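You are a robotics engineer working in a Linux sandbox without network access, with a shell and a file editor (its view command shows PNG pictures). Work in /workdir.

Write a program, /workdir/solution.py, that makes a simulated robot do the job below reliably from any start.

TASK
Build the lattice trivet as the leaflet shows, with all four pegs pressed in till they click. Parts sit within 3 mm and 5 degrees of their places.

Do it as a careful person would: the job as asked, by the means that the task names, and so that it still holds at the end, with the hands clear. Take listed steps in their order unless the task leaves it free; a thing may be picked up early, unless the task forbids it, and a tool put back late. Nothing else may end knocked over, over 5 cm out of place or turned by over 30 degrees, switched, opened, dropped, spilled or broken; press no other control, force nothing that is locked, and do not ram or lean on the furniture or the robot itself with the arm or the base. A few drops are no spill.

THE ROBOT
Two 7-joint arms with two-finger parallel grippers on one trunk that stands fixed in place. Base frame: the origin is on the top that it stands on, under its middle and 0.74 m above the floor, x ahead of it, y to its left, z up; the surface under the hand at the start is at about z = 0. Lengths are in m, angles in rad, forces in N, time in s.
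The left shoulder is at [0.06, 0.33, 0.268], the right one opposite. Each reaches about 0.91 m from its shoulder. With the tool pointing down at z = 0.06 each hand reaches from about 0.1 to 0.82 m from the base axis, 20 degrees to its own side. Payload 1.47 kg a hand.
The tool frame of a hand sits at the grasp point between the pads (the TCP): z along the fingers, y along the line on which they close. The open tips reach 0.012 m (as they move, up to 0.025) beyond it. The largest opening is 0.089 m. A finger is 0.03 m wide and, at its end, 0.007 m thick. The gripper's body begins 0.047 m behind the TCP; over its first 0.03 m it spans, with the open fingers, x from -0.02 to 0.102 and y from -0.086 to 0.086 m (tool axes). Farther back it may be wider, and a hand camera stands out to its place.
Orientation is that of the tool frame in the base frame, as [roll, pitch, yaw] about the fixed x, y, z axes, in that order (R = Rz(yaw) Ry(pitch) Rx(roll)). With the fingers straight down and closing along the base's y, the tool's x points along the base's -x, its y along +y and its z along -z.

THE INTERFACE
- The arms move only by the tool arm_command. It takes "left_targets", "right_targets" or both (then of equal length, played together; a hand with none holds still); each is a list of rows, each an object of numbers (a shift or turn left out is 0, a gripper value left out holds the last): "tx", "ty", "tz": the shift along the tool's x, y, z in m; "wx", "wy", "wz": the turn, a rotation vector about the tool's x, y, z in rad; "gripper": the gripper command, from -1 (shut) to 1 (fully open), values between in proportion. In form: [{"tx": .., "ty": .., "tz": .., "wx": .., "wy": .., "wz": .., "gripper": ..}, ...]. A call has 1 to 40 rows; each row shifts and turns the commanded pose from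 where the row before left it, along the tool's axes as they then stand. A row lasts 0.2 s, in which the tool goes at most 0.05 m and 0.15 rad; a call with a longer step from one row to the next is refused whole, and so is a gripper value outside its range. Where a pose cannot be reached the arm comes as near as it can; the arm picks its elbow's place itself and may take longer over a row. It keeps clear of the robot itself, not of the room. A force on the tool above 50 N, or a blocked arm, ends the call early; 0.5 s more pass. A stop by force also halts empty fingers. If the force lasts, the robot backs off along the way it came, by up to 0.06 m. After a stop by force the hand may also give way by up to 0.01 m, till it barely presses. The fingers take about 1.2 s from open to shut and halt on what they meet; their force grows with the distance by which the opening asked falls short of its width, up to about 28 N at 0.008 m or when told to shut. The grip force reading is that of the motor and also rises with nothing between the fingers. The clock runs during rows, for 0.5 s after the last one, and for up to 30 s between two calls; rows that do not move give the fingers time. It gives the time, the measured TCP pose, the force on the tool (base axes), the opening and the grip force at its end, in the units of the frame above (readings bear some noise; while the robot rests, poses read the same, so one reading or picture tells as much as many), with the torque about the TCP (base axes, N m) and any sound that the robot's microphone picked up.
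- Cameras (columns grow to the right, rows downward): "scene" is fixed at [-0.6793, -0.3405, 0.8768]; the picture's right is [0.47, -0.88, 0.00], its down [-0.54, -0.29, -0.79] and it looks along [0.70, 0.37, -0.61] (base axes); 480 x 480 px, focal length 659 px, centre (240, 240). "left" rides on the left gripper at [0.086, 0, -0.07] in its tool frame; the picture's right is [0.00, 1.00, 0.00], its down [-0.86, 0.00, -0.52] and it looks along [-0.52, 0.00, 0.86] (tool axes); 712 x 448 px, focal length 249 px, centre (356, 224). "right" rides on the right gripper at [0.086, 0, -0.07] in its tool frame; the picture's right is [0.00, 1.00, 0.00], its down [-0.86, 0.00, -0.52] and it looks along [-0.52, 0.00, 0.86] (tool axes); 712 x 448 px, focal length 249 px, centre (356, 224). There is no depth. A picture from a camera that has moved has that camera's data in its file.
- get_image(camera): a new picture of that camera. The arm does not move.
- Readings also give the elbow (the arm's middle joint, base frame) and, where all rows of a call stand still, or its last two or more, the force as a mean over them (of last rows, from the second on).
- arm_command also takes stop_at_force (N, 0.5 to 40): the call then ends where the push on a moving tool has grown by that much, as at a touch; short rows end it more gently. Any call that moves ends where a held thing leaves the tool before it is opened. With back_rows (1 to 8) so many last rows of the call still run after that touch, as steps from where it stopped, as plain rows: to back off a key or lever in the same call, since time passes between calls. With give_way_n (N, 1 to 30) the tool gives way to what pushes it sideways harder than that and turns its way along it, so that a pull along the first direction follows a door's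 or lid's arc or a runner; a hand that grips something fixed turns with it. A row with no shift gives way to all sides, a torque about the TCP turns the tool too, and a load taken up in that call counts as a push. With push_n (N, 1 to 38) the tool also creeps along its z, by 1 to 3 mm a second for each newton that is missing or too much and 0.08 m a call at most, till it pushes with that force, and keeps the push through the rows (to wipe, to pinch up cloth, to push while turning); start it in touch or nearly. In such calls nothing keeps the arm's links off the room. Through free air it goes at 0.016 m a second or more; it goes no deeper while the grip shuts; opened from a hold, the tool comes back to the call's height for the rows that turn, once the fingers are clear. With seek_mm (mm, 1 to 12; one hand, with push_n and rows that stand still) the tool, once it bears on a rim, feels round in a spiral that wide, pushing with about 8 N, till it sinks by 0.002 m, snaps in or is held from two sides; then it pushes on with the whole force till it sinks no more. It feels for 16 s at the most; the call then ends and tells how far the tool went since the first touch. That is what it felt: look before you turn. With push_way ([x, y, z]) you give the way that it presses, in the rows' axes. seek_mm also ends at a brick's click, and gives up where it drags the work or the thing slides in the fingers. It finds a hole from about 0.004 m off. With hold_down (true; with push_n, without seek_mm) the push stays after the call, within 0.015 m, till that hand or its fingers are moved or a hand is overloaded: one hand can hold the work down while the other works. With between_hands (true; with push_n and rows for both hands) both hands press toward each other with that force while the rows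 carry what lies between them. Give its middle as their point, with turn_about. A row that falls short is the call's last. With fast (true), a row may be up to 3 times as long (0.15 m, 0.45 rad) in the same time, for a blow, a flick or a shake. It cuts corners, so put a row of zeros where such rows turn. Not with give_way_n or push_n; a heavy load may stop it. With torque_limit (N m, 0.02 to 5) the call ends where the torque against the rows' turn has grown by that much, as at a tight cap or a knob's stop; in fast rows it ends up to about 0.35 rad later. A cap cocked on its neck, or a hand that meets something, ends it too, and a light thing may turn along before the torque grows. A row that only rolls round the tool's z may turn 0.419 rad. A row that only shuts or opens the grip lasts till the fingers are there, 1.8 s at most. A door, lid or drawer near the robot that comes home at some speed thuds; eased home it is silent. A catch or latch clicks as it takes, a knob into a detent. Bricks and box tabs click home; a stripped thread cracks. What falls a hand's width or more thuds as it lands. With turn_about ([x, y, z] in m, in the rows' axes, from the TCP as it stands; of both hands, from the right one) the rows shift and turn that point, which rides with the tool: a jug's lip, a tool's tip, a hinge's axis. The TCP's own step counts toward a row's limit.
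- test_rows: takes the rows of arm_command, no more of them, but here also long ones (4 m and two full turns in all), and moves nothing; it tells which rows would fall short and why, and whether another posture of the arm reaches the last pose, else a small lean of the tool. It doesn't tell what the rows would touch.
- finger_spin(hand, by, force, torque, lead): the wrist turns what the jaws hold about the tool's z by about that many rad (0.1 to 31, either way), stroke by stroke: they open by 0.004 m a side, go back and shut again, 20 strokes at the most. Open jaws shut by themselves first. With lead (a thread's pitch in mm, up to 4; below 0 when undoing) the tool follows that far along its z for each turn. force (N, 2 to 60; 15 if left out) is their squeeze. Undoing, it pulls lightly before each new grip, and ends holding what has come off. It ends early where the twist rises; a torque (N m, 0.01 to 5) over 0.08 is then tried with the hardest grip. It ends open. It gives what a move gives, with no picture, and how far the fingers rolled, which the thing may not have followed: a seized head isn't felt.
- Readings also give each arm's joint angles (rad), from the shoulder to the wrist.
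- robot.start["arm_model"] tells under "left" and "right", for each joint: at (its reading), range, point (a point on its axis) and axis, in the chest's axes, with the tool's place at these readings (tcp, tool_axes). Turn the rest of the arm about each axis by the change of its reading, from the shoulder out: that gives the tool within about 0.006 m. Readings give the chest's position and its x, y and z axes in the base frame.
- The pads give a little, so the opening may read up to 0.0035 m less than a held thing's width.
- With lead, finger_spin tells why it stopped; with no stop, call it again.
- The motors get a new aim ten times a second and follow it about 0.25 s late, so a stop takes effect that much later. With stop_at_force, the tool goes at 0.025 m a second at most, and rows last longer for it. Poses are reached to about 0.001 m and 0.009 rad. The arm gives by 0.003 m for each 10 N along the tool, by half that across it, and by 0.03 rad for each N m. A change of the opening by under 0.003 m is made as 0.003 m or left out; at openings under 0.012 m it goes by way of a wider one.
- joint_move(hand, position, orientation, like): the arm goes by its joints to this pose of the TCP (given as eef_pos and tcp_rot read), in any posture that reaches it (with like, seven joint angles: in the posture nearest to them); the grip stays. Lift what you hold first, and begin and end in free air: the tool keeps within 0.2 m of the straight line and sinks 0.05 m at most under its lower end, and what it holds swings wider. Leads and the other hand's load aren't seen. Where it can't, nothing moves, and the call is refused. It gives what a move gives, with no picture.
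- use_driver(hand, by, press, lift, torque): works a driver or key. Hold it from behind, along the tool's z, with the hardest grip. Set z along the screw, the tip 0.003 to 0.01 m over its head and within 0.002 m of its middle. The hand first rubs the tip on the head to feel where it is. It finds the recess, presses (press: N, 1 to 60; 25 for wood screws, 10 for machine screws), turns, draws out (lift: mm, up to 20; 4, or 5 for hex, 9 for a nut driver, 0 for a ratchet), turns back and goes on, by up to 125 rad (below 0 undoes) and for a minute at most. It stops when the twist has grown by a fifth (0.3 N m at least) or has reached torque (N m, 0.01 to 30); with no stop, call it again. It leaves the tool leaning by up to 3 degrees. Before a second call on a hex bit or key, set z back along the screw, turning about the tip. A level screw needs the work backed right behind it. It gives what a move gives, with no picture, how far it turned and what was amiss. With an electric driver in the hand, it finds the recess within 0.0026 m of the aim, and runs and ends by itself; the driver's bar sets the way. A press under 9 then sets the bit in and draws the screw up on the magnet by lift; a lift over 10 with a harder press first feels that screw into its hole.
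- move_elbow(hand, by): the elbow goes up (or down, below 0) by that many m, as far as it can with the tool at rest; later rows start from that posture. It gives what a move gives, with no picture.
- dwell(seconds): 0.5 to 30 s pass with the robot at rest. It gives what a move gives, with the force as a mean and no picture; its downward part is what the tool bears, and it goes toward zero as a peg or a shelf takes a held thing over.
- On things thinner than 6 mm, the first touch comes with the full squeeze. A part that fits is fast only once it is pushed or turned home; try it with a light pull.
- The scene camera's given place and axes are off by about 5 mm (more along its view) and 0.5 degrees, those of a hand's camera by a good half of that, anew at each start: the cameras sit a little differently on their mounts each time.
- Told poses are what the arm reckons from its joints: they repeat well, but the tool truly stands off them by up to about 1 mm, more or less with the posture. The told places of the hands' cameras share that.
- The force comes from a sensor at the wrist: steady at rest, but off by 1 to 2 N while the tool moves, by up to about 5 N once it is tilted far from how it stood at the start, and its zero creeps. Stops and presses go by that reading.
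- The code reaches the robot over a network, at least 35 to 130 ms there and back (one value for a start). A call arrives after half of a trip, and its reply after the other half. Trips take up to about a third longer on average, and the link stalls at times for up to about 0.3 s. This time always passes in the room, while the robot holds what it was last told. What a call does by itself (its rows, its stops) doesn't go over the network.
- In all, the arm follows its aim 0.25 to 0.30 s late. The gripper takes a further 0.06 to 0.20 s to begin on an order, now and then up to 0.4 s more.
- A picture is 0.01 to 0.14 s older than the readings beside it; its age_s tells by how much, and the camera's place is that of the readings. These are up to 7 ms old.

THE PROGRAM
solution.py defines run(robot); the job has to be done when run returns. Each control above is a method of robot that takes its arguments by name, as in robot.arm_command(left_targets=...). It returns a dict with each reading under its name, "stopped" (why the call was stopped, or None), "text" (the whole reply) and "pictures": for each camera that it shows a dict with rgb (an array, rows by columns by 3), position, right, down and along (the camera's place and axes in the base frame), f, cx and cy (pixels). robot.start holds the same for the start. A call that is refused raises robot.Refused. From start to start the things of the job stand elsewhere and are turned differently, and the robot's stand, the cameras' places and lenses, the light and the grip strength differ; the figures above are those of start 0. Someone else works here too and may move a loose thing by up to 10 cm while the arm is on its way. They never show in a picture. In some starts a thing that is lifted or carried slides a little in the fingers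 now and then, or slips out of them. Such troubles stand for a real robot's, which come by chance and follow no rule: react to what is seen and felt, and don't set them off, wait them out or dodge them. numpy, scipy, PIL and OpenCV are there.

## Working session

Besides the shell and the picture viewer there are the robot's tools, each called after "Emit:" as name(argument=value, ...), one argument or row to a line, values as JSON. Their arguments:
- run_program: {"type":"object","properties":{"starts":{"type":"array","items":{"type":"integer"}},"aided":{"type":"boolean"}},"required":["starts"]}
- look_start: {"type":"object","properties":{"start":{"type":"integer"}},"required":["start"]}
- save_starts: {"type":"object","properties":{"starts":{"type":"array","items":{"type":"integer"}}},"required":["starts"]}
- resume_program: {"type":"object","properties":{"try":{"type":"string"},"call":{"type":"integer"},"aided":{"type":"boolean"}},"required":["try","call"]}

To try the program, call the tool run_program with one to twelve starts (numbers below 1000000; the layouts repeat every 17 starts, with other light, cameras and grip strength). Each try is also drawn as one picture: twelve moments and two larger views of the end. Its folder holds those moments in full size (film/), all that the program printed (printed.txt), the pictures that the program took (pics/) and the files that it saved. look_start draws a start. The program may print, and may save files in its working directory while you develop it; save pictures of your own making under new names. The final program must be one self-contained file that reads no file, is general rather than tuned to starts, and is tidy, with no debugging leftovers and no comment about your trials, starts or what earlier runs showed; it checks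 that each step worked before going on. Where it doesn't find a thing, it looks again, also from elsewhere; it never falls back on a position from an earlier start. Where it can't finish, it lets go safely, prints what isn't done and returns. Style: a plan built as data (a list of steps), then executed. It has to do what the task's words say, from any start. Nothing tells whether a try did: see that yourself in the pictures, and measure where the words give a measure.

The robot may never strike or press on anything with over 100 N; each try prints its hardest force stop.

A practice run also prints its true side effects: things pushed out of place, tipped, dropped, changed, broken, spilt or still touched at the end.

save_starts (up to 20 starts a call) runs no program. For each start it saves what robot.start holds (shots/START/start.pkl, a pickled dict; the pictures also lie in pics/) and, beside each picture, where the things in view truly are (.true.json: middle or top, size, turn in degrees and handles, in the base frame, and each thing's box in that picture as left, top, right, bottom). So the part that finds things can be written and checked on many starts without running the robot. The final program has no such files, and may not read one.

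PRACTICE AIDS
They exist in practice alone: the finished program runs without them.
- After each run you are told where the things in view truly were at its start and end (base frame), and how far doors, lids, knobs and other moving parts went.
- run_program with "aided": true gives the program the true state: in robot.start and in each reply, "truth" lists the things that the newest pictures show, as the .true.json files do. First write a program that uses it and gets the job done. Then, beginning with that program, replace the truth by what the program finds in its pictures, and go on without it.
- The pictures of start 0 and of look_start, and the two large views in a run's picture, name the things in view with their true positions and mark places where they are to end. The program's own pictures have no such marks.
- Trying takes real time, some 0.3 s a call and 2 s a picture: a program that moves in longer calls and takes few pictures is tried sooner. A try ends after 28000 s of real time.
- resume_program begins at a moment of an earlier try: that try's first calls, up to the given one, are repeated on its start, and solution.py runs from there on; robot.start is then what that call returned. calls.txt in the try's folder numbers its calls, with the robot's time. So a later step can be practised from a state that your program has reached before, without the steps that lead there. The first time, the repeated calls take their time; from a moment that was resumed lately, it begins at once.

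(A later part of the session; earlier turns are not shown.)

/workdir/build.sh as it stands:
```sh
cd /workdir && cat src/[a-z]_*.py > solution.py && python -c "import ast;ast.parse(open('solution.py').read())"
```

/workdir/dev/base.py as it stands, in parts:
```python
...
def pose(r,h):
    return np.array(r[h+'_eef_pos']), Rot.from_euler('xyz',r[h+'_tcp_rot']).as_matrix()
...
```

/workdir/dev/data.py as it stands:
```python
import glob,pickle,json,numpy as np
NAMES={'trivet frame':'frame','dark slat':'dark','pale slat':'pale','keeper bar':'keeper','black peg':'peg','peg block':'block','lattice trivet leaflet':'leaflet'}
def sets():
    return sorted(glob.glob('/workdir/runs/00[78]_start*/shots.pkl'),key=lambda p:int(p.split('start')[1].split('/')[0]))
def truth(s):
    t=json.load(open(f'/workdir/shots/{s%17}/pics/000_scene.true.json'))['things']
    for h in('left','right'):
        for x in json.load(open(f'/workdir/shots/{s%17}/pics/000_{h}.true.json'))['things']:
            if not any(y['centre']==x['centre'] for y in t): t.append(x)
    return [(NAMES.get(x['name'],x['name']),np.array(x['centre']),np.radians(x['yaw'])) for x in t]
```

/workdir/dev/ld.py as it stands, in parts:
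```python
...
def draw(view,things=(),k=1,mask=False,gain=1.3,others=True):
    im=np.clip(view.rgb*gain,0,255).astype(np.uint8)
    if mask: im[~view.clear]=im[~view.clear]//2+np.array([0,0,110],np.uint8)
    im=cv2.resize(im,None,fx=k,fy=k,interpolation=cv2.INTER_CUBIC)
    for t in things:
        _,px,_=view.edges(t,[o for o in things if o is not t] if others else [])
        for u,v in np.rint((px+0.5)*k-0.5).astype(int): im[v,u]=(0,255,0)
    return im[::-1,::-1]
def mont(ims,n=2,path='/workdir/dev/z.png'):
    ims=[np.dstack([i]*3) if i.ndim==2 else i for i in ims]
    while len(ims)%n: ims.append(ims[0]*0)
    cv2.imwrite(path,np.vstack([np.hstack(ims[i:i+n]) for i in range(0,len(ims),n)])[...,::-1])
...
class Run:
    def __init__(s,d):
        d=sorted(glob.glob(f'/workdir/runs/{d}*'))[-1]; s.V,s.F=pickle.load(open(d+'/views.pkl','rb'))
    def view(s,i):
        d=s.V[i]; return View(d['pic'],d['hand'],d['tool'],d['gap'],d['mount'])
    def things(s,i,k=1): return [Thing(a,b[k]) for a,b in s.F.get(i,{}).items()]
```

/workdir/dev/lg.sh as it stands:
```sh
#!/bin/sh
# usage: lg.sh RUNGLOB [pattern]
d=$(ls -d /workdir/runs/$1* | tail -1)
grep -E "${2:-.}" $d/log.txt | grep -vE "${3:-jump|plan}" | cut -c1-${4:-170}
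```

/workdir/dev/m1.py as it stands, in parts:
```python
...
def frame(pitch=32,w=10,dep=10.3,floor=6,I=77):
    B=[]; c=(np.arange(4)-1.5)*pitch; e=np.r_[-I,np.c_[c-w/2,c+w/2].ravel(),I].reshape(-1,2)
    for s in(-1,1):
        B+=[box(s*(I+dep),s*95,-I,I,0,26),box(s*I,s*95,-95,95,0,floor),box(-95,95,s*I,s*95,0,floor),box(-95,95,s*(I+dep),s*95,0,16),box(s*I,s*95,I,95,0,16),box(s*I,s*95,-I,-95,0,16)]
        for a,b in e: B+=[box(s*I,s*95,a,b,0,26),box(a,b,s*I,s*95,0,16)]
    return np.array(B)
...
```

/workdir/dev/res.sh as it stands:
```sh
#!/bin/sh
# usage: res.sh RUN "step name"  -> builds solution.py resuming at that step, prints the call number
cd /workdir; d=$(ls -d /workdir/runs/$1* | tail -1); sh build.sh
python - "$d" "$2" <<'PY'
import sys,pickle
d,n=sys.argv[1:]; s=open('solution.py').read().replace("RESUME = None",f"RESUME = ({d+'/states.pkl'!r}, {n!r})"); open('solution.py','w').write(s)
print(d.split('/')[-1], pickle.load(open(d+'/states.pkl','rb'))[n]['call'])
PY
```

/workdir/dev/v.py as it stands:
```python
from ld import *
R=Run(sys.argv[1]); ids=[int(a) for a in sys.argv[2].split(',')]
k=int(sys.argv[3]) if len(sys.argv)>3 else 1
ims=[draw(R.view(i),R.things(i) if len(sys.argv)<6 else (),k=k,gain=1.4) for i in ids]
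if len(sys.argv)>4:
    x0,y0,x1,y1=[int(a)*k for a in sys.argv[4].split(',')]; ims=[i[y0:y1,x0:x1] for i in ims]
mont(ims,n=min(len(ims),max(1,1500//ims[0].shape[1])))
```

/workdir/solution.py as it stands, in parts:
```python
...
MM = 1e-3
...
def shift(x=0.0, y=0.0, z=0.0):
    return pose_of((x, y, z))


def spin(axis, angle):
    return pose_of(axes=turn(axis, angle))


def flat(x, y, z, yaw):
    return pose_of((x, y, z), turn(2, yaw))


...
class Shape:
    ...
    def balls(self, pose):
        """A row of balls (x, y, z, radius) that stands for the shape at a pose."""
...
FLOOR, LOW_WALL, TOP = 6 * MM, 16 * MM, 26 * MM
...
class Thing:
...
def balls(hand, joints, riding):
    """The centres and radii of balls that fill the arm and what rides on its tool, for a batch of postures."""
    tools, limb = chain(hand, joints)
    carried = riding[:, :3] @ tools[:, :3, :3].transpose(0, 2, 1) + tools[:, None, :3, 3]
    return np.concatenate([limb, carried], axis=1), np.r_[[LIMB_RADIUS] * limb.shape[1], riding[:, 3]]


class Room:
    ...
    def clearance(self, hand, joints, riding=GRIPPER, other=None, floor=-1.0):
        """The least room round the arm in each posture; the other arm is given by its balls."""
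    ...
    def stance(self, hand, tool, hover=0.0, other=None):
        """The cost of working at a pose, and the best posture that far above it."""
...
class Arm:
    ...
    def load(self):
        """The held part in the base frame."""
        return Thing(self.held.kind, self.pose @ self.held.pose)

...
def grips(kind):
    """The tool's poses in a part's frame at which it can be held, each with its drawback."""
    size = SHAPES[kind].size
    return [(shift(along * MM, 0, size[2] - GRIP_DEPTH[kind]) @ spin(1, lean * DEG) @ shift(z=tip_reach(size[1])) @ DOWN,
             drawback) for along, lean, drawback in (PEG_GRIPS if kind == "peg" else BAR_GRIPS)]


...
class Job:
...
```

```bash
cd /workdir && grep -vE "jump|plan" runs/020_start1/log.txt | cut -c1-150 | sed -n '/lay dark slat 4/,$p' | head -22; echo; grep -vE "jump|plan" runs/020_start12/log.txt | cut -c1-150 | sed -n '/lay dark slat 1/,$p' | head -24
```

```text
[29|154] STEP lay dark slat 4
[30|159] see dark 0.9405 [ 0.91  0.39 -1.26 -1.63 -3.17  0.33] -1.265
[30|162] grip 8.7 [-0.03 -0.04  0.1  -3.59 -2.   -1.07]
[31|165] held (0.91, 151) [ 0.59 -0.14  0.41  1.03 -0.97 -1.95] 8.7 T[-1.  0.  1.] tilt 0
[32|168] held (0.89, 151) [ 0.03 -0.01  0.05 -1.04 -4.83  0.41] 8.7 T[-1.  0.  1.] tilt 0
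[32|168] frame (0.89, 994) [-0.14  0.12 -0.19 -2.66 -1.85  0.45]
[33|171] held (0.79, 151) [-0.17  0.01  0.2   0.57  2.91 -0.27] 8.7 T[-1.  1.  1.] tilt 1
[33|171] frame (0.88, 897) [-0.03 -0.04  0.25  4.9   0.53  0.14]
[33|174] entered False [0.4 0.1 0. ] [  0.97   0.29  23.8    0.26 -69.21   3.74]
[33|175] entered False [-0.3 -0.6  0.9] [ -0.8   -0.22  23.79   0.26 -69.21   3.74]
[33|176] entered False [-0.9 -0.7  2. ] [-1.32 -0.1  17.74  2.95  1.8  -3.22]
[33|177] entered True [-0.5  0.1  1.4] [-0.79  0.5  10.44  3.94  4.8  -3.23]
[33|178] rest [-0.3 -0.1  0.1] [-0.69  0.2  10.51 -2.06  2.79 -2.19]
[34|182] held (0.41, 157) [ 0.04  0.2   0.43 -1.74  0.34  3.26] 8.7 T[-2. -0. -2.] tilt 6
[34|182] frame (0.87, 1003) [ 0.9   0.07 -0.1  -1.52  0.02 -1.96]
[35|185] held (0.55, 166) [ 0.82 -0.3  -0.1  -1.63  9.64 -0.38] 9.3 T[-2. -0. -2.] tilt 5
[35|185] frame (0.86, 859) [-0.06  0.16 -0.2  -2.32  1.89 -0.91]
[35|188] entered False [ 0.3  0.  -0.2] [  1.03  -0.02  23.09  -5.17 -69.32   2.56]
[35|189] entered False [ 0.3  0.  -0.1] [ -0.69  -0.42  23.09  -4.17 -69.32   2.6 ]
[35|190] entered False [ 0.3  0.1 -0.1] [-0.83  0.13 17.05 -2.26 -4.31  2.56]
[35|191] entered True [ 0.2 -0.1  0.5] [-1.07  0.35 14.75 -0.26 -4.31  2.57]
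[35|192] rest [0.  0.1 0.4] [-1.07  0.35 14.75 -0.26 -4.31  2.57]

[13|55] STEP lay dark slat 1
[13|57] refused it found no way there; nothing moved
[13|57] cannot right
[13|58] refused it found no way there; nothing moved
[13|58] cannot right
[14|63] see dark 0.8289 [ 1.48  0.38 -0.1  -1.07 -3.87 -3.09] -1.475
[14|67] grip 9.1 [ 0.09 -0.11  0.09  0.41 -2.    4.88]
[15|70] held (0.8, 105) [ 0.32 -0.71 -0.08  1.04  4.28 -8.15] 9.1 T[-2.  0.  2.] tilt 0
[16|73] held (0.81, 103) [ 0.11  0.03 -0.1   0.49  1.56 -0.04] 8.7 T[-2.  0.  1.] tilt 0
[16|73] frame (0.75, 932) [ 0.32  0.21 -0.25  2.46  2.64  0.01]
[17|76] held (0.68, 104) [-0.14  0.02  0.04 -1.13  1.17  3.97] 8.7 T[-1.  0.  2.] tilt 0
[17|76] frame (0.78, 853) [-0.22 -0.04  0.04 -3.52 -0.02 -0.25]
[17|79] entered False [ 0.3 -0.2 -0.2] [  0.96  -0.19  23.25   0.13 -63.77   2.75]
[17|80] entered False [ 0.5 -0.2  0.5] [ -2.24   0.7   23.65   0.13 -63.77   2.75]
[17|81] entered False [-0.4 -0.7  2.7] [-1.4   0.74 18.6  -1.89 -4.77  4.43]
[17|82] entered True [0.5 0.3 0.8] [-1.25  1.   17.61  0.09  6.23  4.38]
[17|83] rest [ 0.4 -0.1  0.2] [-1.38  0.43 17.84 -1.9   4.23  4.39]
[18|91] held (0.75, 102) [ 0.16 -0.    0.24  0.7  -5.22 -3.23] 8.7 T[-2.  1.  2.] tilt 1
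[18|91] frame (0.75, 930) [ 0.42 -0.11 -0.03  2.62  0.1   0.88]
[19|94] held (0.64, 101) [ 0.18  0.06  0.16 -0.06 -5.35  1.55] 8.7 T[-2.  1.  1.] tilt 1
[19|94] frame (0.78, 846) [ 0.19  0.15 -0.13 -1.2   0.79 -0.16]
[19|97] entered False [0.4 0.3 0.5] [  0.69   0.12  24.08   6.3  -68.43   2.39]
[19|98] entered False [-0.1 -0.7  2.2] [ -1.31   0.11  23.89   6.3  -68.43   2.39]
[19|99] entered False [ 0.8 -0.4  2.4] [-1.61 -0.12 17.95 -2.85  1.55 -0.02]
```

```bash
cd /workdir && sed -i 's#runs/$1\* | tail -1#runs/$1 /workdir/runs/$1* 2>/dev/null | head -1#' dev/lg.sh dev/res.sh && sed -i "s#{d}\*'))\[-1\]#{d}*'))[0]#" dev/ld.py && sh dev/lg.sh 020_start1 . 'jump|plan' 150 | sed -n '/lay dark slat 4/,$p' | sed -n '23,36p'; cd dev; python v.py 020_start1 32,37 2 156,0,556,448
```

```text
[36|196] held (0.53, 151) [ 0.25  0.18  0.45  0.35  2.86 -1.47] 8.7 T[-2.  0. -2.] tilt 5
[36|196] frame (0.88, 1002) [-0.18 -0.1  -0.17 -3.62 -1.43  1.6 ]
[37|199] held (0.52, 151) [-0.24 -0.03  0.19 -1.05  7.    1.64] 8.7 T[-2.  0. -2.] tilt 5
[37|199] frame (0.83, 883) [ 0.12 -0.14  0.33  2.38 -0.98 -1.17]
[37|202] entered False [ 0.  -0.2  0.1] [  0.76   0.12  23.54  -0.29 -67.88  -2.37]
[37|203] entered False [ 0.1 -0.1 -0.1] [ -0.93  -0.09  23.34  -0.29 -67.88  -2.37]
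[37|204] entered False [0.3 0.  0. ] [-1.26 -0.56 17.12  0.81 -3.88 -2.62]
[37|205] entered True [-0.3  0.3  0.7] [-1.03  0.57 15.32 -0.18  2.12 -2.66]
[37|206] rest [0.2 0.1 0.2] [-1.03  0.57 15.32 -0.18  2.12 -2.66]
[37|210] press 6 True 15.19 [-0.1  0.1  0.3]
[37|211] press 14 True 15.09 [0.3 0.1 1.2]
[38|215] frame (0.9, 1006) [ 0.33  0.19  0.07  3.27  0.86 -0.84]
[38|215] seated (0.59, 231) [-3.61  0.03  4.05 -2.02 19.51 -2.98]
[38|215] TROUBLE the part does not sit in its place
```

View /workdir/dev/z.png

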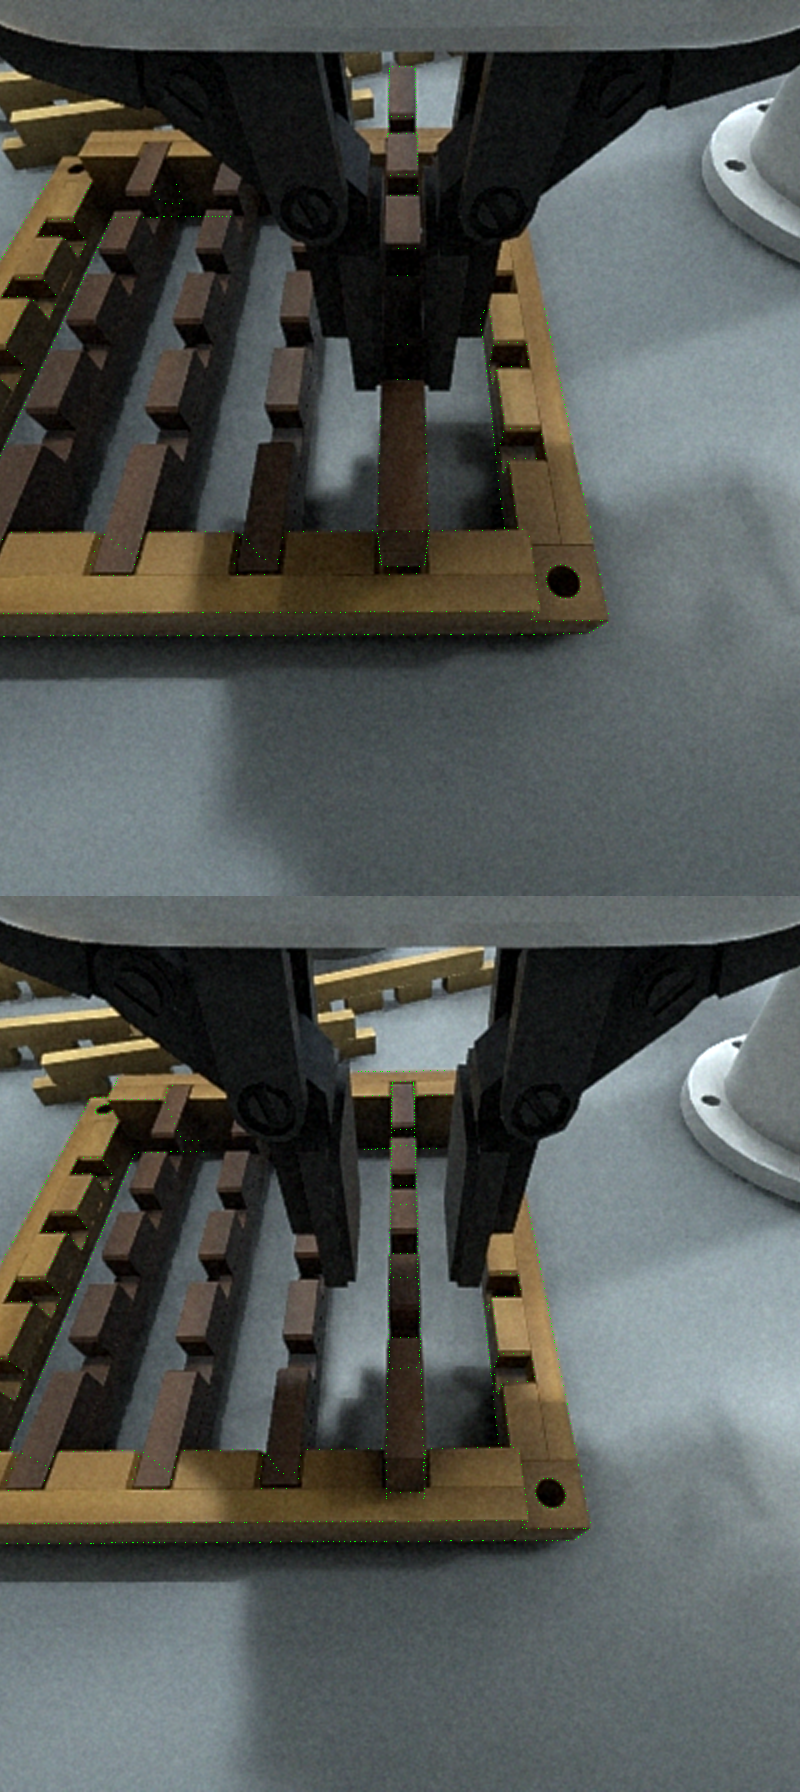

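```bash
cd /workdir && sh dev/lg.sh 020_start7 . 'jump|plan|] peg|found' 125 | sed -n '/lay keeper 2/,$p' | grep -v Trace | head -62
```

```text
[68|381] STEP lay keeper 2
[69|386] see keeper 0.9252 [-1.25  4.08 -0.93 -0.28 -2.41  2.73] -1.124
[69|389] grip 17.3 [ 0.11  0.48  0.13 -1.59 -2.   -0.43]
[70|392] held (0.93, 191) [ 0.18  0.14  0.36 -0.17  1.75  1.76] 17.3 T[-1. -1.  0.] tilt 0
[71|395] held (0.84, 194) [ 0.14 -0.01 -1.5  -0.56  4.6  -0.55] 17.3 T[ 1. -0. -1.] tilt 1
[71|395] frame (0.86, 229) [ 1.22 -1.1   0.15  4.76  0.12 -1.08]
[72|398] held (0.85, 194) [-0.11 -0.01 -0.29 -0.51 -3.48 -0.29] 17.3 T[-0.  0. -0.] tilt 1
[72|398] frame (0.85, 268) [-0.02 -0.29 -0.37 -4.41  0.2  -0.66]
[72|400] entered False [ 0.1  0.7 -0.4] [ 0.3  -0.67  4.61  3.39 -0.67 -0.6 ]
[72|404] press 6 True 0.2637 [0.5 0.3 0.1]
[73|408] frame (0.84, 430) [-0.06  0.27  0.56 -0.93 -2.66 -1.54]
[73|408] seated (0.9, 250) [ 0.02  0.23  1.03 -0.24 11.15  0.14]
[73|408] STEP press in peg 1
[74|413] see peg 0.9787 [-0.7  -1.28 -0.    0.01 -0.    0.  ] 4.496
[74|416] grip 15.4 [ 0.09  0.03  0.07 -1.6   2.    2.98]
[75|419] held (0.92, 51) [ 0.17 -0.26 -0.17 -0.65 -1.49 -0.01] 15.4 T[ 1.  2. -0.] tilt 1
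[76|422] held (0.92, 51) [ 0.06  0.01 -0.11 -0.84 -0.67 -0.  ] 15.4 T[ 1.  2. -0.] tilt 1
[76|422] frame (0.88, 499) [-1.2   1.33 -0.33  1.6   0.31  2.04]
[77|425] held (0.94, 51) [ 0.09 -0.01 -0.07 -0.94 -0.37 -0.  ] 15.4 T[ 1.  1. -0.] tilt 1
[77|425] frame (0.81, 647) [ 0.14 -0.07 -0.26  0.46 -0.27  0.42]
[78|428] hole (1.0, 64) [ 0.43  0.27 20.    0.   -0.01 -0.  ]
[78|431] entered False [0.  1.  2.4] [ 0.21  0.2  15.01  0.85  1.1   1.74]
[78|432] entered False [-0.4  1.5  3.6] [-0.07  0.17 14.21  0.85  1.1   1.74]
[78|433] entered True [-0.5  0.2 -0.4] [ 0.46  0.53  7.01  2.84 -0.91  1.73]
[78|438] press 12 True 5.668 [0.3 0.1 0.3]
[78|439]    ! arm_command stopped in row 9 (left hand): the force on the tool changed by as much as was asked; the commanded 
[78|439] press 22 True 0.2679 [0.3 0.3 0.3]
[79|443] frame (0.89, 680) [-0.15  0.1   0.04  1.24  0.91 -3.21]
[79|443] seated (0.75, 48) [ 0.06  0.15  0.    0.   -0.   -0.  ]
[79|443] STEP press in peg 2
[80|448] see peg 0.9796 [ 0.62  0.12 -0.    0.   -0.   -0.  ] 4.501
[80|451] grip 14.4 [-0.06 -0.13 -0.12  0.4  -2.   -2.42]
[81|454] held (0.82, 50) [-0.07 -0.05 -0.01 -0.93  1.04  0.01] 14.4 T[ 0.  1. -0.] tilt 1
[82|457] held (0.53, 49) [ 0.17 -0.25 -0.13 -0.33 -1.81 -0.  ] 14.4 T[1. 2. 0.] tilt 1
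[82|457] frame (0.74, 704) [-0.71 -1.12 -0.66 -1.95  4.63  0.75]
[83|460] held (0.71, 49) [ 0.1   0.11  0.01 -0.66 -0.56 -0.  ] 14.4 T[ 1.  1. -0.] tilt 1
[83|460] frame (0.78, 717) [-0.34  0.26  0.23  3.6   1.88  0.35]
[84|463] hole (1.0, 64) [ 0.34 -0.17 20.    0.   -0.02 -0.  ]
[84|466] entered True [0.9 0.7 0.5] [-0.02  0.08 15.7  -0.31 -1.14  2.07]
[85|471] held (0.55, 51) [-0.85  0.    0.03  0.3   1.94 -0.  ] 15.4 T[ 1.  1. -0.] tilt 2
[85|471] frame (0.75, 750) [-0.08 -0.27 -0.19 -2.85 -1.21 -0.57]
[86|474] held (0.53, 51) [-0.24  0.01  0.21  0.03  1.74 -0.  ] 15.4 T[ 1.  1. -1.] tilt 2
[86|474] frame (0.74, 762) [-0.12  0.14 -0.23 -0.54  0.05  0.04]
[87|477] hole (1.0, 64) [ 0.26 -0.2  20.    0.   -0.02  0.  ]
[87|480] entered False [-0.4  1.1  3.8] [-0.43  0.1  16.26  0.43 -0.66  2.6 ]
[87|481] entered False [-1.1  1.4  5.2] [-0.35  0.09 15.36  0.44 -2.66  2.6 ]
[87|482] entered True [0.5 0.5 0.6] [-0.34 -0.31  9.66  0.44 -2.66  2.6 ]
[87|487] press 12 True 7.154 [0.8 0.2 0.3]
[87|488] press 22 True 6.054 [ 0.5  0.2 -0.1]
[87|489]    ! arm_command stopped in row 11 (left hand): the force on the tool changed by as much as was asked; the commanded
[87|489] press 32 True 1.354 [-0.1  0.7  1. ]
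[87|490] press 40 True 1.354 [-0.8  0.9  2.2]
[88|495] frame (0.75, 708) [ 0.51 -0.37  0.69 -2.17 -0.84 -2.67]
[88|495] seated (0.79, 48) [-0.37  0.07  0.   -0.01 -0.   -0.  ]
[88|495] STEP press in peg 3
[89|502] see peg 1 [-0.45  0.12 -0.   -0.01 -0.    0.  ] 4.499
[89|505] grip 14.7 [ 0.37  0.03 -0.23 -1.59 -0.    0.77]
[90|508] held (1.0, 50) [ 0.36 -0.02 -0.07 -0.47 -0.46 -0.  ] 14.7 T[-0. -0.  0.] tilt 1
[91|511] held (1.0, 50) [ 0.1  -0.02 -0.1  -0.6  -0.56 -0.  ] 14.7 T[-0. -0. -0.] tilt 1
[91|511] frame (0.82, 460) [  0.28  -0.61   0.36   1.15  -8.24 -17.14]
[92|514] held (1.0, 50) [ 0.01  0.   -0.06 -0.36  0.36  0.  ] 14.7 T[-1. -0. -0.] tilt 0
[92|514] frame (0.83, 532) [-0.04 -0.   -0.03  1.83  3.28 -0.9 ]
```

```bash
cd /workdir && sh dev/lg.sh 020_start14 . 'plan|] peg|found' 135 | sed -n '/lay keeper 1/,$p' | head -36; echo;  sh dev/lg.sh 020_start13 . '] peg|found' 150 | sed -n '/lay keeper 2/,$p' | head -12
```

```text
[68|373] STEP lay keeper 1
[68|374] jump left [0.59 0.4  0.07] [-0.17  0.42  0.04  1.95 -0.02  0.77 -0.64] 0.005877
[69|378] see keeper 0.988 [ 0.86 -0.08 -0.05  0.05  0.14 -0.15] -0.3323
[69|381] grip 17.3 [-0.27  0.23  0.12  1.59  0.    0.17]
[70|384] held (0.92, 196) [ 0.07  0.19  0.19  0.09 -5.17 -7.65] 17.3 T[ 1. -1.  0.] tilt 0
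[70|385] jump left [0.29 0.21 0.07] [ 0.44 -0.45  0.03  2.97  0.02  0.62  0.98] 0.01189
[71|387] held (0.86, 196) [ 0.09  0.08  0.46 -0.    5.13  0.76] 17.3 T[-1. -1. -1.] tilt 1
[71|387] frame (0.91, 417) [ 0.27 -0.17  0.36  1.61  2.25 -0.44]
[72|390] held (0.85, 197) [ 0.04 -0.    0.16  0.17  2.1  -0.17] 17.3 T[-0. -0. -0.] tilt 1
[72|390] frame (0.82, 378) [ 0.07 -0.12  0.06  0.15  1.79  1.64]
[72|392] entered False [ 0.1  0.2 -0.2] [ 0.17 -0.07  7.41 -0.35  1.17  0.09]
[72|396] press 6 True 0.2226 [-0.1  0.3  1.1]
[73|400] frame (0.88, 475) [ 0.03  0.75 -0.16 -3.91 -1.96 -1.09]
[73|400] seated (0.96, 250) [-0.04 -0.27 -0.12  1.   -2.53  1.13]
[73|400] STEP lay keeper 2
[73|401] cannot left
[73|402] jump left [ 0.08 -0.15  0.07] [ 1.21  0.27  0.32  2.2  -0.13  0.69 -2.9 ] 0.06138
[74|406] see keeper 0.9624 [2.07 0.39 0.26 0.27 1.19 4.28] 0.0486
[74|409] grip 17.3 [ 0.4  -0.29 -0.3  -1.59 -1.   -2.03]
[75|416] held (0.4, 210) [ 0.79  0.13  0.06  0.46 14.11  4.69] 17.7 T[-2.  1. -3.] tilt 6
[75|417] jump left [0.41 0.18 0.11] [ 0.41 -0.11 -0.    2.55 -0.01  0.69  0.94] 0.02679
[75|418] jump left [0.41 0.08 0.08] [ 0.57  0.11  0.06  2.4  -0.02  0.63  1.17] 0.07971
[76|420] held (0.38, 204) [-0.06  0.31  0.29  0.   11.39  2.85] 17.3 T[-2. -0. -3.] tilt 6
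[76|420] frame (0.86, 485) [-0.32  0.12 -0.13 -0.79  0.38 -0.54]
[77|423] held (0.47, 209) [-0.52 -0.44  0.22  0.26 14.32 -8.64] 17.3 T[-2. -0. -4.] tilt 5
[77|423] frame (0.82, 408) [ 0.25 -0.31  0.1  -1.04 -2.06  0.07]
[77|425] entered False [ 0.2  0.  -0.3] [-0.11 -0.39  8.68 -1.24 -1.17  1.29]
[77|429] press 6 True 0.8788 [-0.2 -0.1  1. ]
[78|433] frame (0.9, 635) [-0.43  0.65 -0.15 -2.36  3.14  0.24]
[78|433] seated (0.87, 266) [-0.89 -0.26  0.09  2.35 -2.17 -0.87]
[78|433] STEP press in peg 1
[78|434] jump left [0.5  0.11 0.09] [ 0.43  0.27  0.04  2.12 -0.02  0.76 -0.23] 0.03445
[79|438] see peg 1 [-0.67 -0.26 -0.    0.   -0.01  0.  ] 6.164
[79|441] grip 15.2 [ 0.35  0.15 -0.16  1.6  -2.    2.55]
[80|444] held (0.94, 49) [ 0.33  0.04 -0.13 -0.25 -0.99 -0.  ] 15.2 T[ 1. -1. -2.] tilt 1
[80|445] jump left [0.37 0.26 0.09] [ 0.26 -0.27 -0.03  2.77 -0.02  0.64 -0.  ] 0.002955

[59|348] STEP lay keeper 2
[59|348] plan keeper [(2.5, 'l', 0, True), (2.9, 'l', -32, True), (3.7, 'l', -62, True), (3.8, 'l', 32, True)]
[59|349] jump left [0.47 0.26 0.09] [ 0.43  0.06 -0.24  2.43 -0.05  0.64 -1.14] 0.009177
[59|350] jump left [0.52 0.46 0.07] [-0.28  0.25  0.01  2.22 -0.    0.68 -0.83] 0.009605
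[60|354] see keeper 0.968 [ 0.85 -0.47 -0.28  0.13 -3.13 -0.21] -0.3165
[60|357] grip 17.1 [-0.16 -0.18 -0.06 -1.59  1.    3.44]
[61|360] held (0.87, 191) [-0.09 -0.17 -0.08  0.06 -5.51 -3.13] 17.1 T[-0.  0.  1.] tilt 0
[61|361] jump left [ 0.23 -0.02  0.07] [ 0.36  0.01  0.76  2.54 -0.01  0.59  0.08] 0.1479
[62|363] held (0.91, 191) [ 0.01  0.05  0.03 -0.01  0.43  0.59] 17.1 T[-0.  0.  1.] tilt 0
[62|367] plan keeper [(0.8, 'r', 0, False), (1.2, 'r', -32, False), (2.0, 'r', -62, False), (2.2, 'r', 32, False)]
[62|368] jump left [0.42 0.28 0.22] [-0.13 -0.35  0.3   2.4  -0.01  1.08 -0.57] 0.003223
[62|369] jump left [0.25 0.52 0.36] [-0.75 -0.7  -0.02  2.26 -0.01  1.58 -1.2 ] 0.005447
```

```bash
cd /workdir && sh dev/lg.sh 020_start13 . '] peg|found' 150 | sed -n '/lay keeper 2/,$p' | sed -n '13,24p'; echo; sh dev/lg.sh 020_start7 . 'plan|] peg|found' 125 | sed -n '/STEP press in peg 3/,$p' | sed -n '9,34p';  echo; sh dev/lg.sh 020_start0 . '] peg|found|plan' 125 | sed -n '/lay dark slat 1/,$p' | head -16; grep -c . runs/020_start0/calls.txt; grep -E "^\[.*entered" runs/020_start{0,1,7,13,14}/log.txt | wc -l
```

```text
[62|370] jump right [ 0.23 -0.02  0.07] [ 0.85 -0.1   0.22  2.65  0.04  0.58 -1.05] 0.0274
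[63|374] see keeper 0.94 [ 0.02 -0.39 -0.49 -0.19 -0.96  8.39] -0.4863
[63|377] grip 17.1 [ 0.52  0.12 -0.23 -1.59 -0.    4.79]
[64|380] held (0.9, 194) [-0.    0.09 -0.02 -0.13 -2.15  3.43] 17.1 T[-1.  0.  1.] tilt 0
[64|381] TROUBLE there is no way to the frame
[66|385] Traceback (most recent call last):
  File "solution.py", line 1260, in run
    action(job, *arguments)
    ~~~~~~^^^^^^^^^^^^^^^^^
  File "solution.py", line 1235, in install
    raise Trouble("there is no way to the frame")
<run_path>.Trouble: there is no way to the frame

[91|511] held (1.0, 50) [ 0.1  -0.02 -0.1  -0.6  -0.56 -0.  ] 14.7 T[-0. -0. -0.] tilt 1
[91|511] frame (0.82, 460) [  0.28  -0.61   0.36   1.15  -8.24 -17.14]
[92|514] held (1.0, 50) [ 0.01  0.   -0.06 -0.36  0.36  0.  ] 14.7 T[-1. -0. -0.] tilt 0
[92|514] frame (0.83, 532) [-0.04 -0.   -0.03  1.83  3.28 -0.9 ]
[93|517] hole (1.0, 64) [ 0.12 -0.08 20.   -0.   -0.01  0.  ]
[93|520] entered False [-0.5 -0.5  2.4] [-0.06  0.67 14.71  2.04 -3.3   3.68]
[93|521] entered False [-0.6 -1.   4.4] [-0.34  0.54 14.11  2.04 -3.3   4.68]
[93|522] entered True [-0.1  0.5 -1.6] [ 0.35  0.61 11.71  2.04 -5.3   3.67]
[93|527] press 12 True 6.145 [-0.4  0.5  0.6]
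[93|528] press 22 True 4.945 [-0.3 -0.8  2.4]
[93|529] press 32 True 4.345 [0.1 0.7 0.2]
[93|530]    ! arm_command stopped in row 13 (right hand): the force on the tool changed by as much as was asked; the commande
[93|530] press 40 True 0.1451 [-1.  -0.2  2.1]
[94|536] TROUBLE the frame is not where it was
[96|542] jump right [ 0.33 -0.13  0.36] [ 0.61 -0.65  0.1   2.3  -0.11  1.29  0.72] 0.02041
[97|545] jump right [ 0.33 -0.02  0.36] [ 0.83 -0.36  0.12  2.07 -0.18  1.27  0.98] 0.0142
[98|548] jump right [ 0.21 -0.04  0.36] [ 1.07 -0.51  0.02  2.14  0.01  1.51  0.04] 0.01501
[99|551] jump right [ 0.32 -0.26  0.36] [ 0.29 -0.7  -0.02  2.26 -0.01  1.58 -1.2 ] 0.009249
[99|552] jump left [0.4  0.42 0.36] [-0.24 -0.68 -0.06  2.35  0.06  1.17 -0.3 ] 0.009103
[100|555] jump left [0.4  0.31 0.36] [ 0.07 -0.73  0.    2.38 -0.02  1.18  0.08] 0.004796
[101|558] jump left [0.32 0.12 0.36] [ 0.68 -0.75  0.02  2.39 -0.04  1.19  0.19] 0.008803
[102|561] jump left [0.36 0.35 0.36] [-0.03 -0.72 -0.    2.33 -0.03  1.38 -0.51] 0.008033
[102|562] jump left [0.25 0.52 0.36] [-0.75 -0.7  -0.02  2.26 -0.01  1.58 -1.2 ] 0.001713
[102|563] jump right [0.44 0.02 0.09] [ 0.78  0.33 -0.04  2.03  0.02  0.78 -1.43] 0.0375
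[103|567] see peg 1 [ 0.41  0.59 -0.   -0.01 -0.    0.  ] 4.565
[103|570] grip 15.4 [-0.06  0.71  0.44 -1.59  2.    1.6 ]

[14|54] STEP lay dark slat 1
[14|55] jump right [0.37 0.11 0.28] [ 0.95  0.19 -0.    1.65  0.02  1.3  -0.73] 0.03253
[14|56] jump right [0.52 0.17 0.08] [ 0.85  0.89 -0.03  1.15  0.03  1.09 -1.51] 0.02406
[15|60] see dark 0.9095 [-0.98 -0.74 -0.96  0.35  0.61  0.08] -1.471
[15|63] grip 8.8 [-0.26  0.13 -0.01 -3.59 -2.    1.87]
[16|66] held (0.85, 135) [ 0.31  0.13  0.23 -0.68  0.03 -2.62] 8.8 T[-0.  0.  1.] tilt 1
[16|67] jump right [0.27 0.2  0.08] [ 1.17  0.5   0.02  1.81 -0.01  0.83  0.45] 0.0209
[17|69] held (0.91, 134) [ 0.07 -0.02  0.1  -0.89 -4.11  0.38] 8.8 T[-1.  1.  1.] tilt 1
[17|69] frame (0.85, 928) [ 0.8  -0.29 -0.8   5.61  4.42 -0.11]
[18|72] held (0.87, 134) [-0.01  0.    0.03 -0.24  1.02 -0.09] 8.8 T[-1. -1.  1.] tilt 0
[18|72] frame (0.86, 849) [-0.03  0.04  0.23  0.07  1.14 -0.41]
[18|75] entered False [ 0.7 -0.1  0. ] [  0.59  -0.08  23.41   1.34 -66.79   1.51]
[18|76] entered False [0.1 0.  0.3] [ -1.9    0.25  24.09  -0.61 -62.79   3.43]
[18|77] entered False [0.3 0.1 0.5] [-0.96  0.26 16.93 -1.74  0.21  1.33]
[18|78] TROUBLE the right arm stopped in row 1 (right hand): the held thing left the tool; the commanded pose is now the meas
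[20|85] jump right [ 0.33 -0.13  0.36] [ 0.61 -0.65  0.1   2.3  -0.11  1.29  0.72] 0.02041
269
156
```

```bash
cd /workdir/dev && python - <<'E'
from ld import *
a=Run('020_start14'); b=Run('020_start7')
ims=[draw(r.view(i),r.things(i),gain=1.3)[40:400,106:606] for r,i in ((a,74),(a,75),(a,77),(a,80),(b,92),(b,93))]
mont(ims,n=3)
E
```

```text
(no output)
```

View /workdir/dev/z.png

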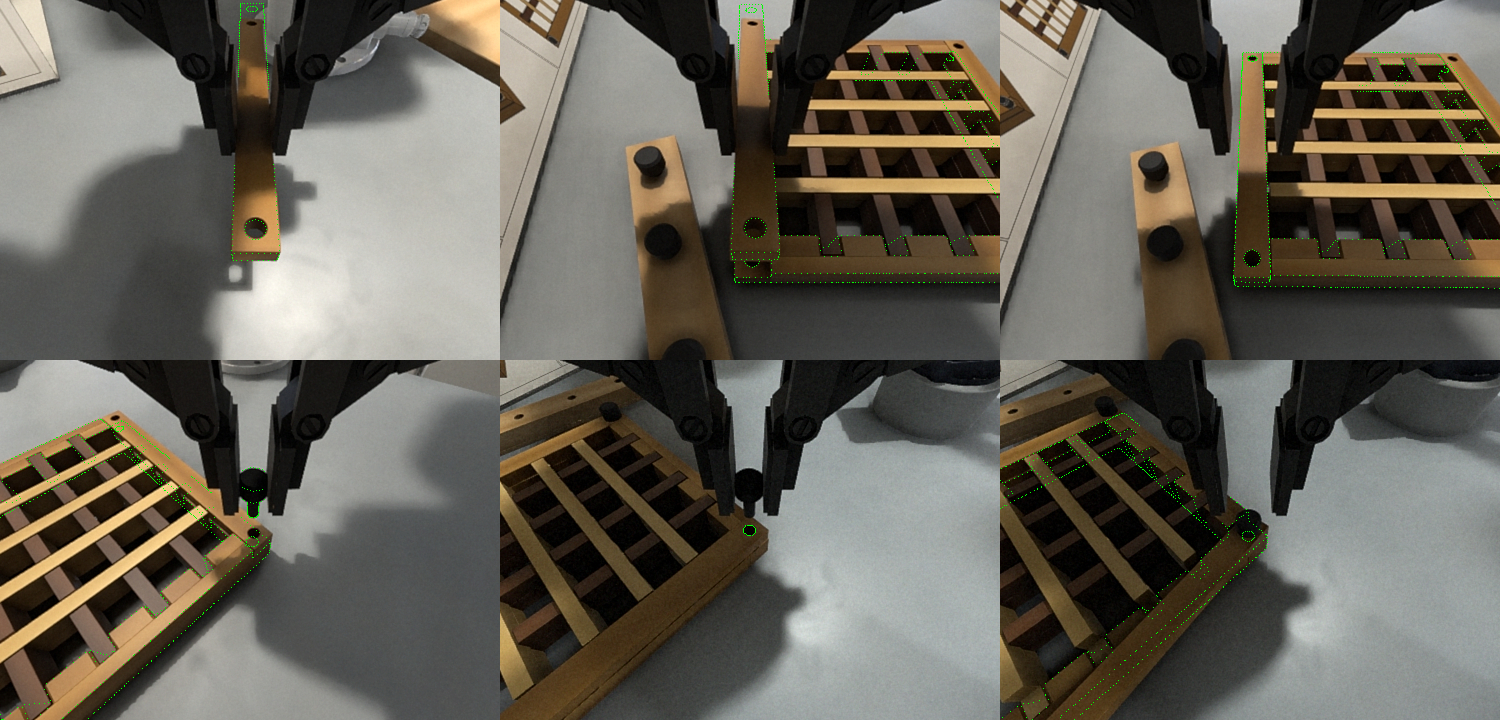

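```bash
cd /workdir && sh dev/lg.sh 020_start14 . 'plan|] peg|found' 135 | sed -n '/STEP press in peg 1/,$p' | sed -n '5,22p'; cd dev; python - <<'E'
from ld import *
a=Run('020_start14'); print(len(a.V))
ims=[draw(a.view(i),(),gain=1.3)[40:400,56:556] for i in (80,81,82,83,84,85)]
mont(ims,n=3)
for i in range(77,86): print(i,[(t['centre'],t['yaw'],t['tilt']) for t in a.V[i]['truth'] if t['name']=='keeper bar'])
E
```

```text
[80|444] held (0.94, 49) [ 0.33  0.04 -0.13 -0.25 -0.99 -0.  ] 15.2 T[ 1. -1. -2.] tilt 1
[80|445] jump left [0.37 0.26 0.09] [ 0.26 -0.27 -0.03  2.77 -0.02  0.64 -0.  ] 0.002955
[81|447] held (0.92, 51) [ 0.57  0.1  -0.12 -0.41 -0.92 -0.  ] 14.7 T[ 0. -0. -1.] tilt 1
[81|447] frame (0.86, 529) [ 0.97 -0.89 -0.41  4.52 -4.9  -0.61]
[82|450] held (0.98, 51) [ 0.13 -0.02 -0.2  -0.45 -0.94 -0.  ] 14.7 T[ 0. -1. -1.] tilt 0
[82|450] frame (0.79, 614) [ 0.14 -0.13  0.32  0.83  0.71  0.46]
[83|453] hole (1.0, 64) [ 0.45 -0.79 20.    0.   -0.    0.  ]
[83|456] entered False [-1.   0.3  3. ] [ 0.2  -0.45 15.09  3.27 -1.11  0.4 ]
[83|457] entered False [-1.   2.6  5.1] [ 0.25 -0.36 14.89  0.26 -1.1   2.4 ]
[83|458] entered True [ 0.  -0.6 -2. ] [ 0.57 -0.25 13.29  3.27 -1.11  0.4 ]
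[83|465] jump left [0.36 0.26 0.09] [ 0.19 -0.28  0.05  2.78  0.02  0.63 -0.04] 0.01135
[84|467] held (0.2, 49) [-0.29 -0.15 -0.01 -0.4   0.42  0.  ] 15.2 T[ 0. -1. -1.] tilt 1
[84|467] TROUBLE the frame is not where it was
[86|471] Traceback (most recent call last):
  File "solution.py", line 1260, in run
    action(job, *arguments)
    ~~~~~~^^^^^^^^^^^^^^^^^
  File "solution.py", line 1236, in install
86
77 [([0.291, 0.214, 0.021], 31.0, 0), ([0.38, 0.066, 0.021], -149.0, 0)]
78 [([0.291, 0.214, 0.021], 31.0, 0), ([0.38, 0.066, 0.021], -149.0, 0)]
79 [([0.291, 0.214, 0.021], 31.0, 0), ([0.38, 0.066, 0.021], -149.0, 0)]
80 [([0.291, 0.214, 0.021], 31.0, 0), ([0.38, 0.066, 0.021], -149.0, 0)]
81 [([0.291, 0.214, 0.021], 31.0, 0), ([0.38, 0.066, 0.021], -149.0, 0)]
82 [([0.291, 0.214, 0.021], 31.0, 0), ([0.38, 0.066, 0.021], -149.0, 0)]
83 [([0.29, 0.214, 0.042], 31.0, 6), ([0.38, 0.067, 0.03], -149.0, 6)]
84 [([0.29, 0.214, 0.042], 31.0, 6), ([0.38, 0.067, 0.03], -149.0, 6)]
85 [([0.279, 0.258, 0.005], 33.0, 180), ([0.381, 0.075, 0.021], -149.0, 0)]
```

View /workdir/dev/z.png

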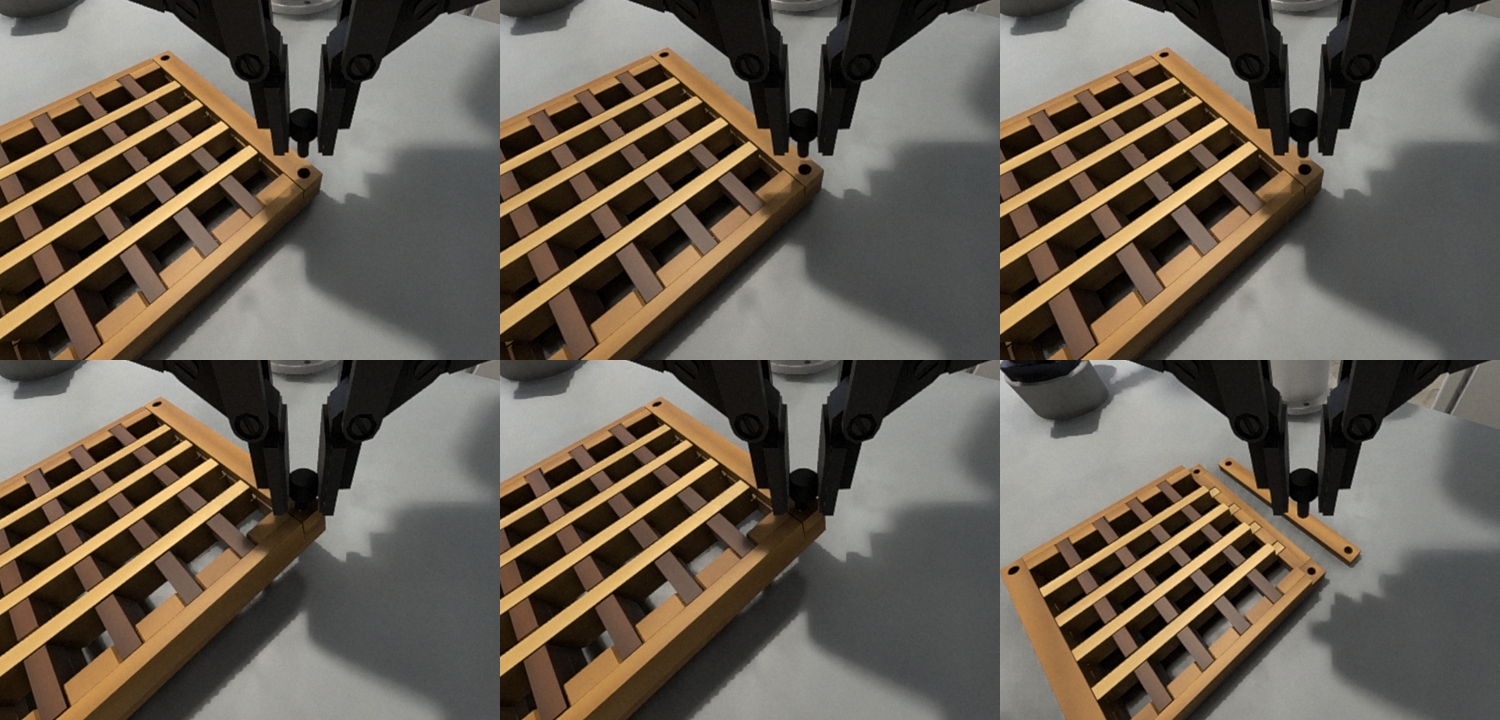

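```bash
cd /workdir && grep -n "refused" runs/020_start*/log.txt | cut -c1-120; sed -n '379,382p' runs/020_start13/calls.txt; cat > dev/probe.py <<'E'
def run(robot):
    job=Job(robot)
    d=pickle.load(open('/workdir/runs/020_start13/states.pkl','rb'))['lay keeper 2']
    T=lambda t:t and Thing(*t)
    job.room.bounds,job.room.leaflet,job.frame=d['bounds'],T(d['leaflet']),T(d['frame'])
    arm=job.arms['right']; other=job.arms['left'].balls()
    for slot in (flat(0,86*MM,LOW_WALL,0),flat(0,86*MM,LOW_WALL,np.pi)):
      for g in (0,1):
        tool=job.frame.pose@slot@grips('keeper')[g][0]
        cost,q=job.room.stance('right',tool,0.029,other)
        print(tool[:3,3],'cost',cost,q,job.room.clearance('right',q[None],other=other) if q is not None else None)
        rows=arm.rows([shift(z=0.029)@tool])
        print('   ',robot.test_rows(right_targets=rows)['text'][-330:] if isinstance(robot.test_rows(right_targets=rows),dict) else robot.test_rows(right_targets=rows)[-330:])
    tool=shift(z=0.029)@job.frame.pose@flat(0,86*MM,LOW_WALL,0)@grips('keeper')[0][0]
    for s in (0,np.pi):
        t=tool@spin(2,s)
        for like in (job.room.stance('right',t,0,other)[1],None):
            try:
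                r=robot.joint_move(hand='right',position=t[:3,3].tolist(),orientation=Rotation.from_matrix(t[:3,:3]).as_euler('xyz').tolist(),**({} if like is None else dict(like=like.tolist())))
                print('ok',s,like,r['right_joint angles']); break
            except robot.Refused as e: print('no',s,like,e)
E
sh build.sh; cat dev/probe.py >> solution.py
```

```text
runs/020_start12/log.txt:44:[13|57] refused it found no way there; nothing moved
runs/020_start12/log.txt:46:[13|58] refused it found no way there; nothing moved
runs/020_start13/log.txt:224:[64|381] refused it found no way there; nothing moved
runs/020_start14/log.txt:237:[73|401] refused it found no way there; nothing moved
379 474.7 s dwell
380 474.8 s get_image
381 475.2 s get_image
382 476.2 s arm_command
```

Emit:
resume_program(
  try="020_start13",
  call=380,
)

```text
start 13: the program ran to its end; ended at 479 s after 12 calls; force stops 0; side effects: lt keeper0 is still touched; picture: runs/021_start13/film.png
truly, at the start (base frame, m): trivet frame middle [0.267, 0.162, 0.013], turned -124.0 degrees; dark slat middle [0.385, 0.265, 0.01], turned -52.0 degrees; pale slat middle [0.146, 0.08, 0.01], turned -41.0 degrees; dark slat middle [0.364, 0.349, 0.01], turned -45.0 degrees; pale slat middle [0.159, 0.003, 0.01], turned -47.0 degrees; dark slat middle [0.445, 0.354, 0.01], turned -43.0 degrees; pale slat middle [0.107, 0.002, 0.01], turned -46.0 degrees; dark slat middle [0.446, 0.406, 0.01], turned -45.0 degrees; pale slat middle [0.147, -0.1, 0.01], turned -51.0 degrees; keeper bar middle [0.516, 0.456, 0.005], turned -32.0 degrees; keeper bar middle [0.136, -0.158, 0.005], turned -48.0 degrees; black peg middle [0.464, 0.128, 0.019], turned -136.0 degrees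; black peg middle [0.428, 0.093, 0.019], turned -136.0 degrees; black peg middle [0.392, 0.058, 0.019], turned -136.0 degrees; black peg middle [0.356, 0.023, 0.019], turned -136.0 degrees; lattice trivet leaflet middle [0.527, -0.054, 0.133], turned -131.0 degrees
truly, at the end (base frame, m): trivet frame middle [0.268, 0.162, 0.013], turned -124.0 degrees; dark slat middle [0.308, 0.134, 0.016], turned -124.0 degrees; pale slat middle [0.259, 0.148, 0.016], turned -35.0 degrees; dark slat middle [0.282, 0.153, 0.016], turned -124.0 degrees; pale slat middle [0.277, 0.175, 0.016], turned -34.0 degrees; dark slat middle [0.255, 0.171, 0.016], turned -124.0 degrees; pale slat middle [0.296, 0.201, 0.016], turned -35.0 degrees; dark slat middle [0.229, 0.189, 0.016], turned 56.0 degrees; pale slat middle [0.241, 0.122, 0.016], turned -34.0 degrees; keeper bar middle [0.199, 0.211, 0.051], turned 56.0 degrees; keeper bar middle [0.339, 0.113, 0.021], turned -124.0 degrees; black peg middle [0.464, 0.128, 0.019], turned -136.0 degrees; black peg middle [0.428, 0.093, 0.019], turned -136.0 degrees; black peg middle [0.392, 0.058, 0.019], turned -136.0 degrees; black peg middle [0.356, 0.023, 0.019], turned -136.0 degrees; peg block middle [0.41, 0.076, 0.009], turned -136.0 degrees
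[0.2  0.21 0.05] cost 9.335569318418012e-06 [ 1.32  0.48  0.    1.86 -0.    0.81 -2.79] [0.05]
    every row is in reach
[0.18 0.18 0.05] cost 0.0011101701878120753 [ 1.3   0.4   0.05  1.99 -0.03  0.76 -2.75] [0.06]
    every row is in reach
[0.2  0.21 0.05] cost 0.0006552177760076806 [ 1.35  0.48 -0.03  1.86  0.02  0.81  0.34] [0.05]
    right hand would fall short: row 1 (row 1: the arm would meet the other arm; short by 0.01 m and 0.052 rad; no clear posture reaches the last pose from here; it does with the tool turned by [0.14, 0.209, 0.0] rad about the base axes)
[0.22 0.24 0.05] cost 5.6021573501718755e-05 [ 1.3   0.57  0.01  1.71 -0.01  0.86  0.34] [0.05]
    right hand would fall short: row 1 (row 1: the arm would meet the other arm; short by 0.004 m and 0.017 rad; no clear posture reaches the last pose from here; it does with the tool turned by [0.14, 0.209, 0.0] rad about the base axes)
ok 0 [ 1.32  0.48  0.    1.86 -0.    0.81 -2.79] [1.26, 0.482, 0.068, 1.855, -0.044, 0.808, -2.761]
no 3.141592653589793 [ 1.35  0.48 -0.03  1.86  0.02  0.81  0.34] it found no way there; nothing moved
no 3.141592653589793 None it found no way there; nothing moved
```

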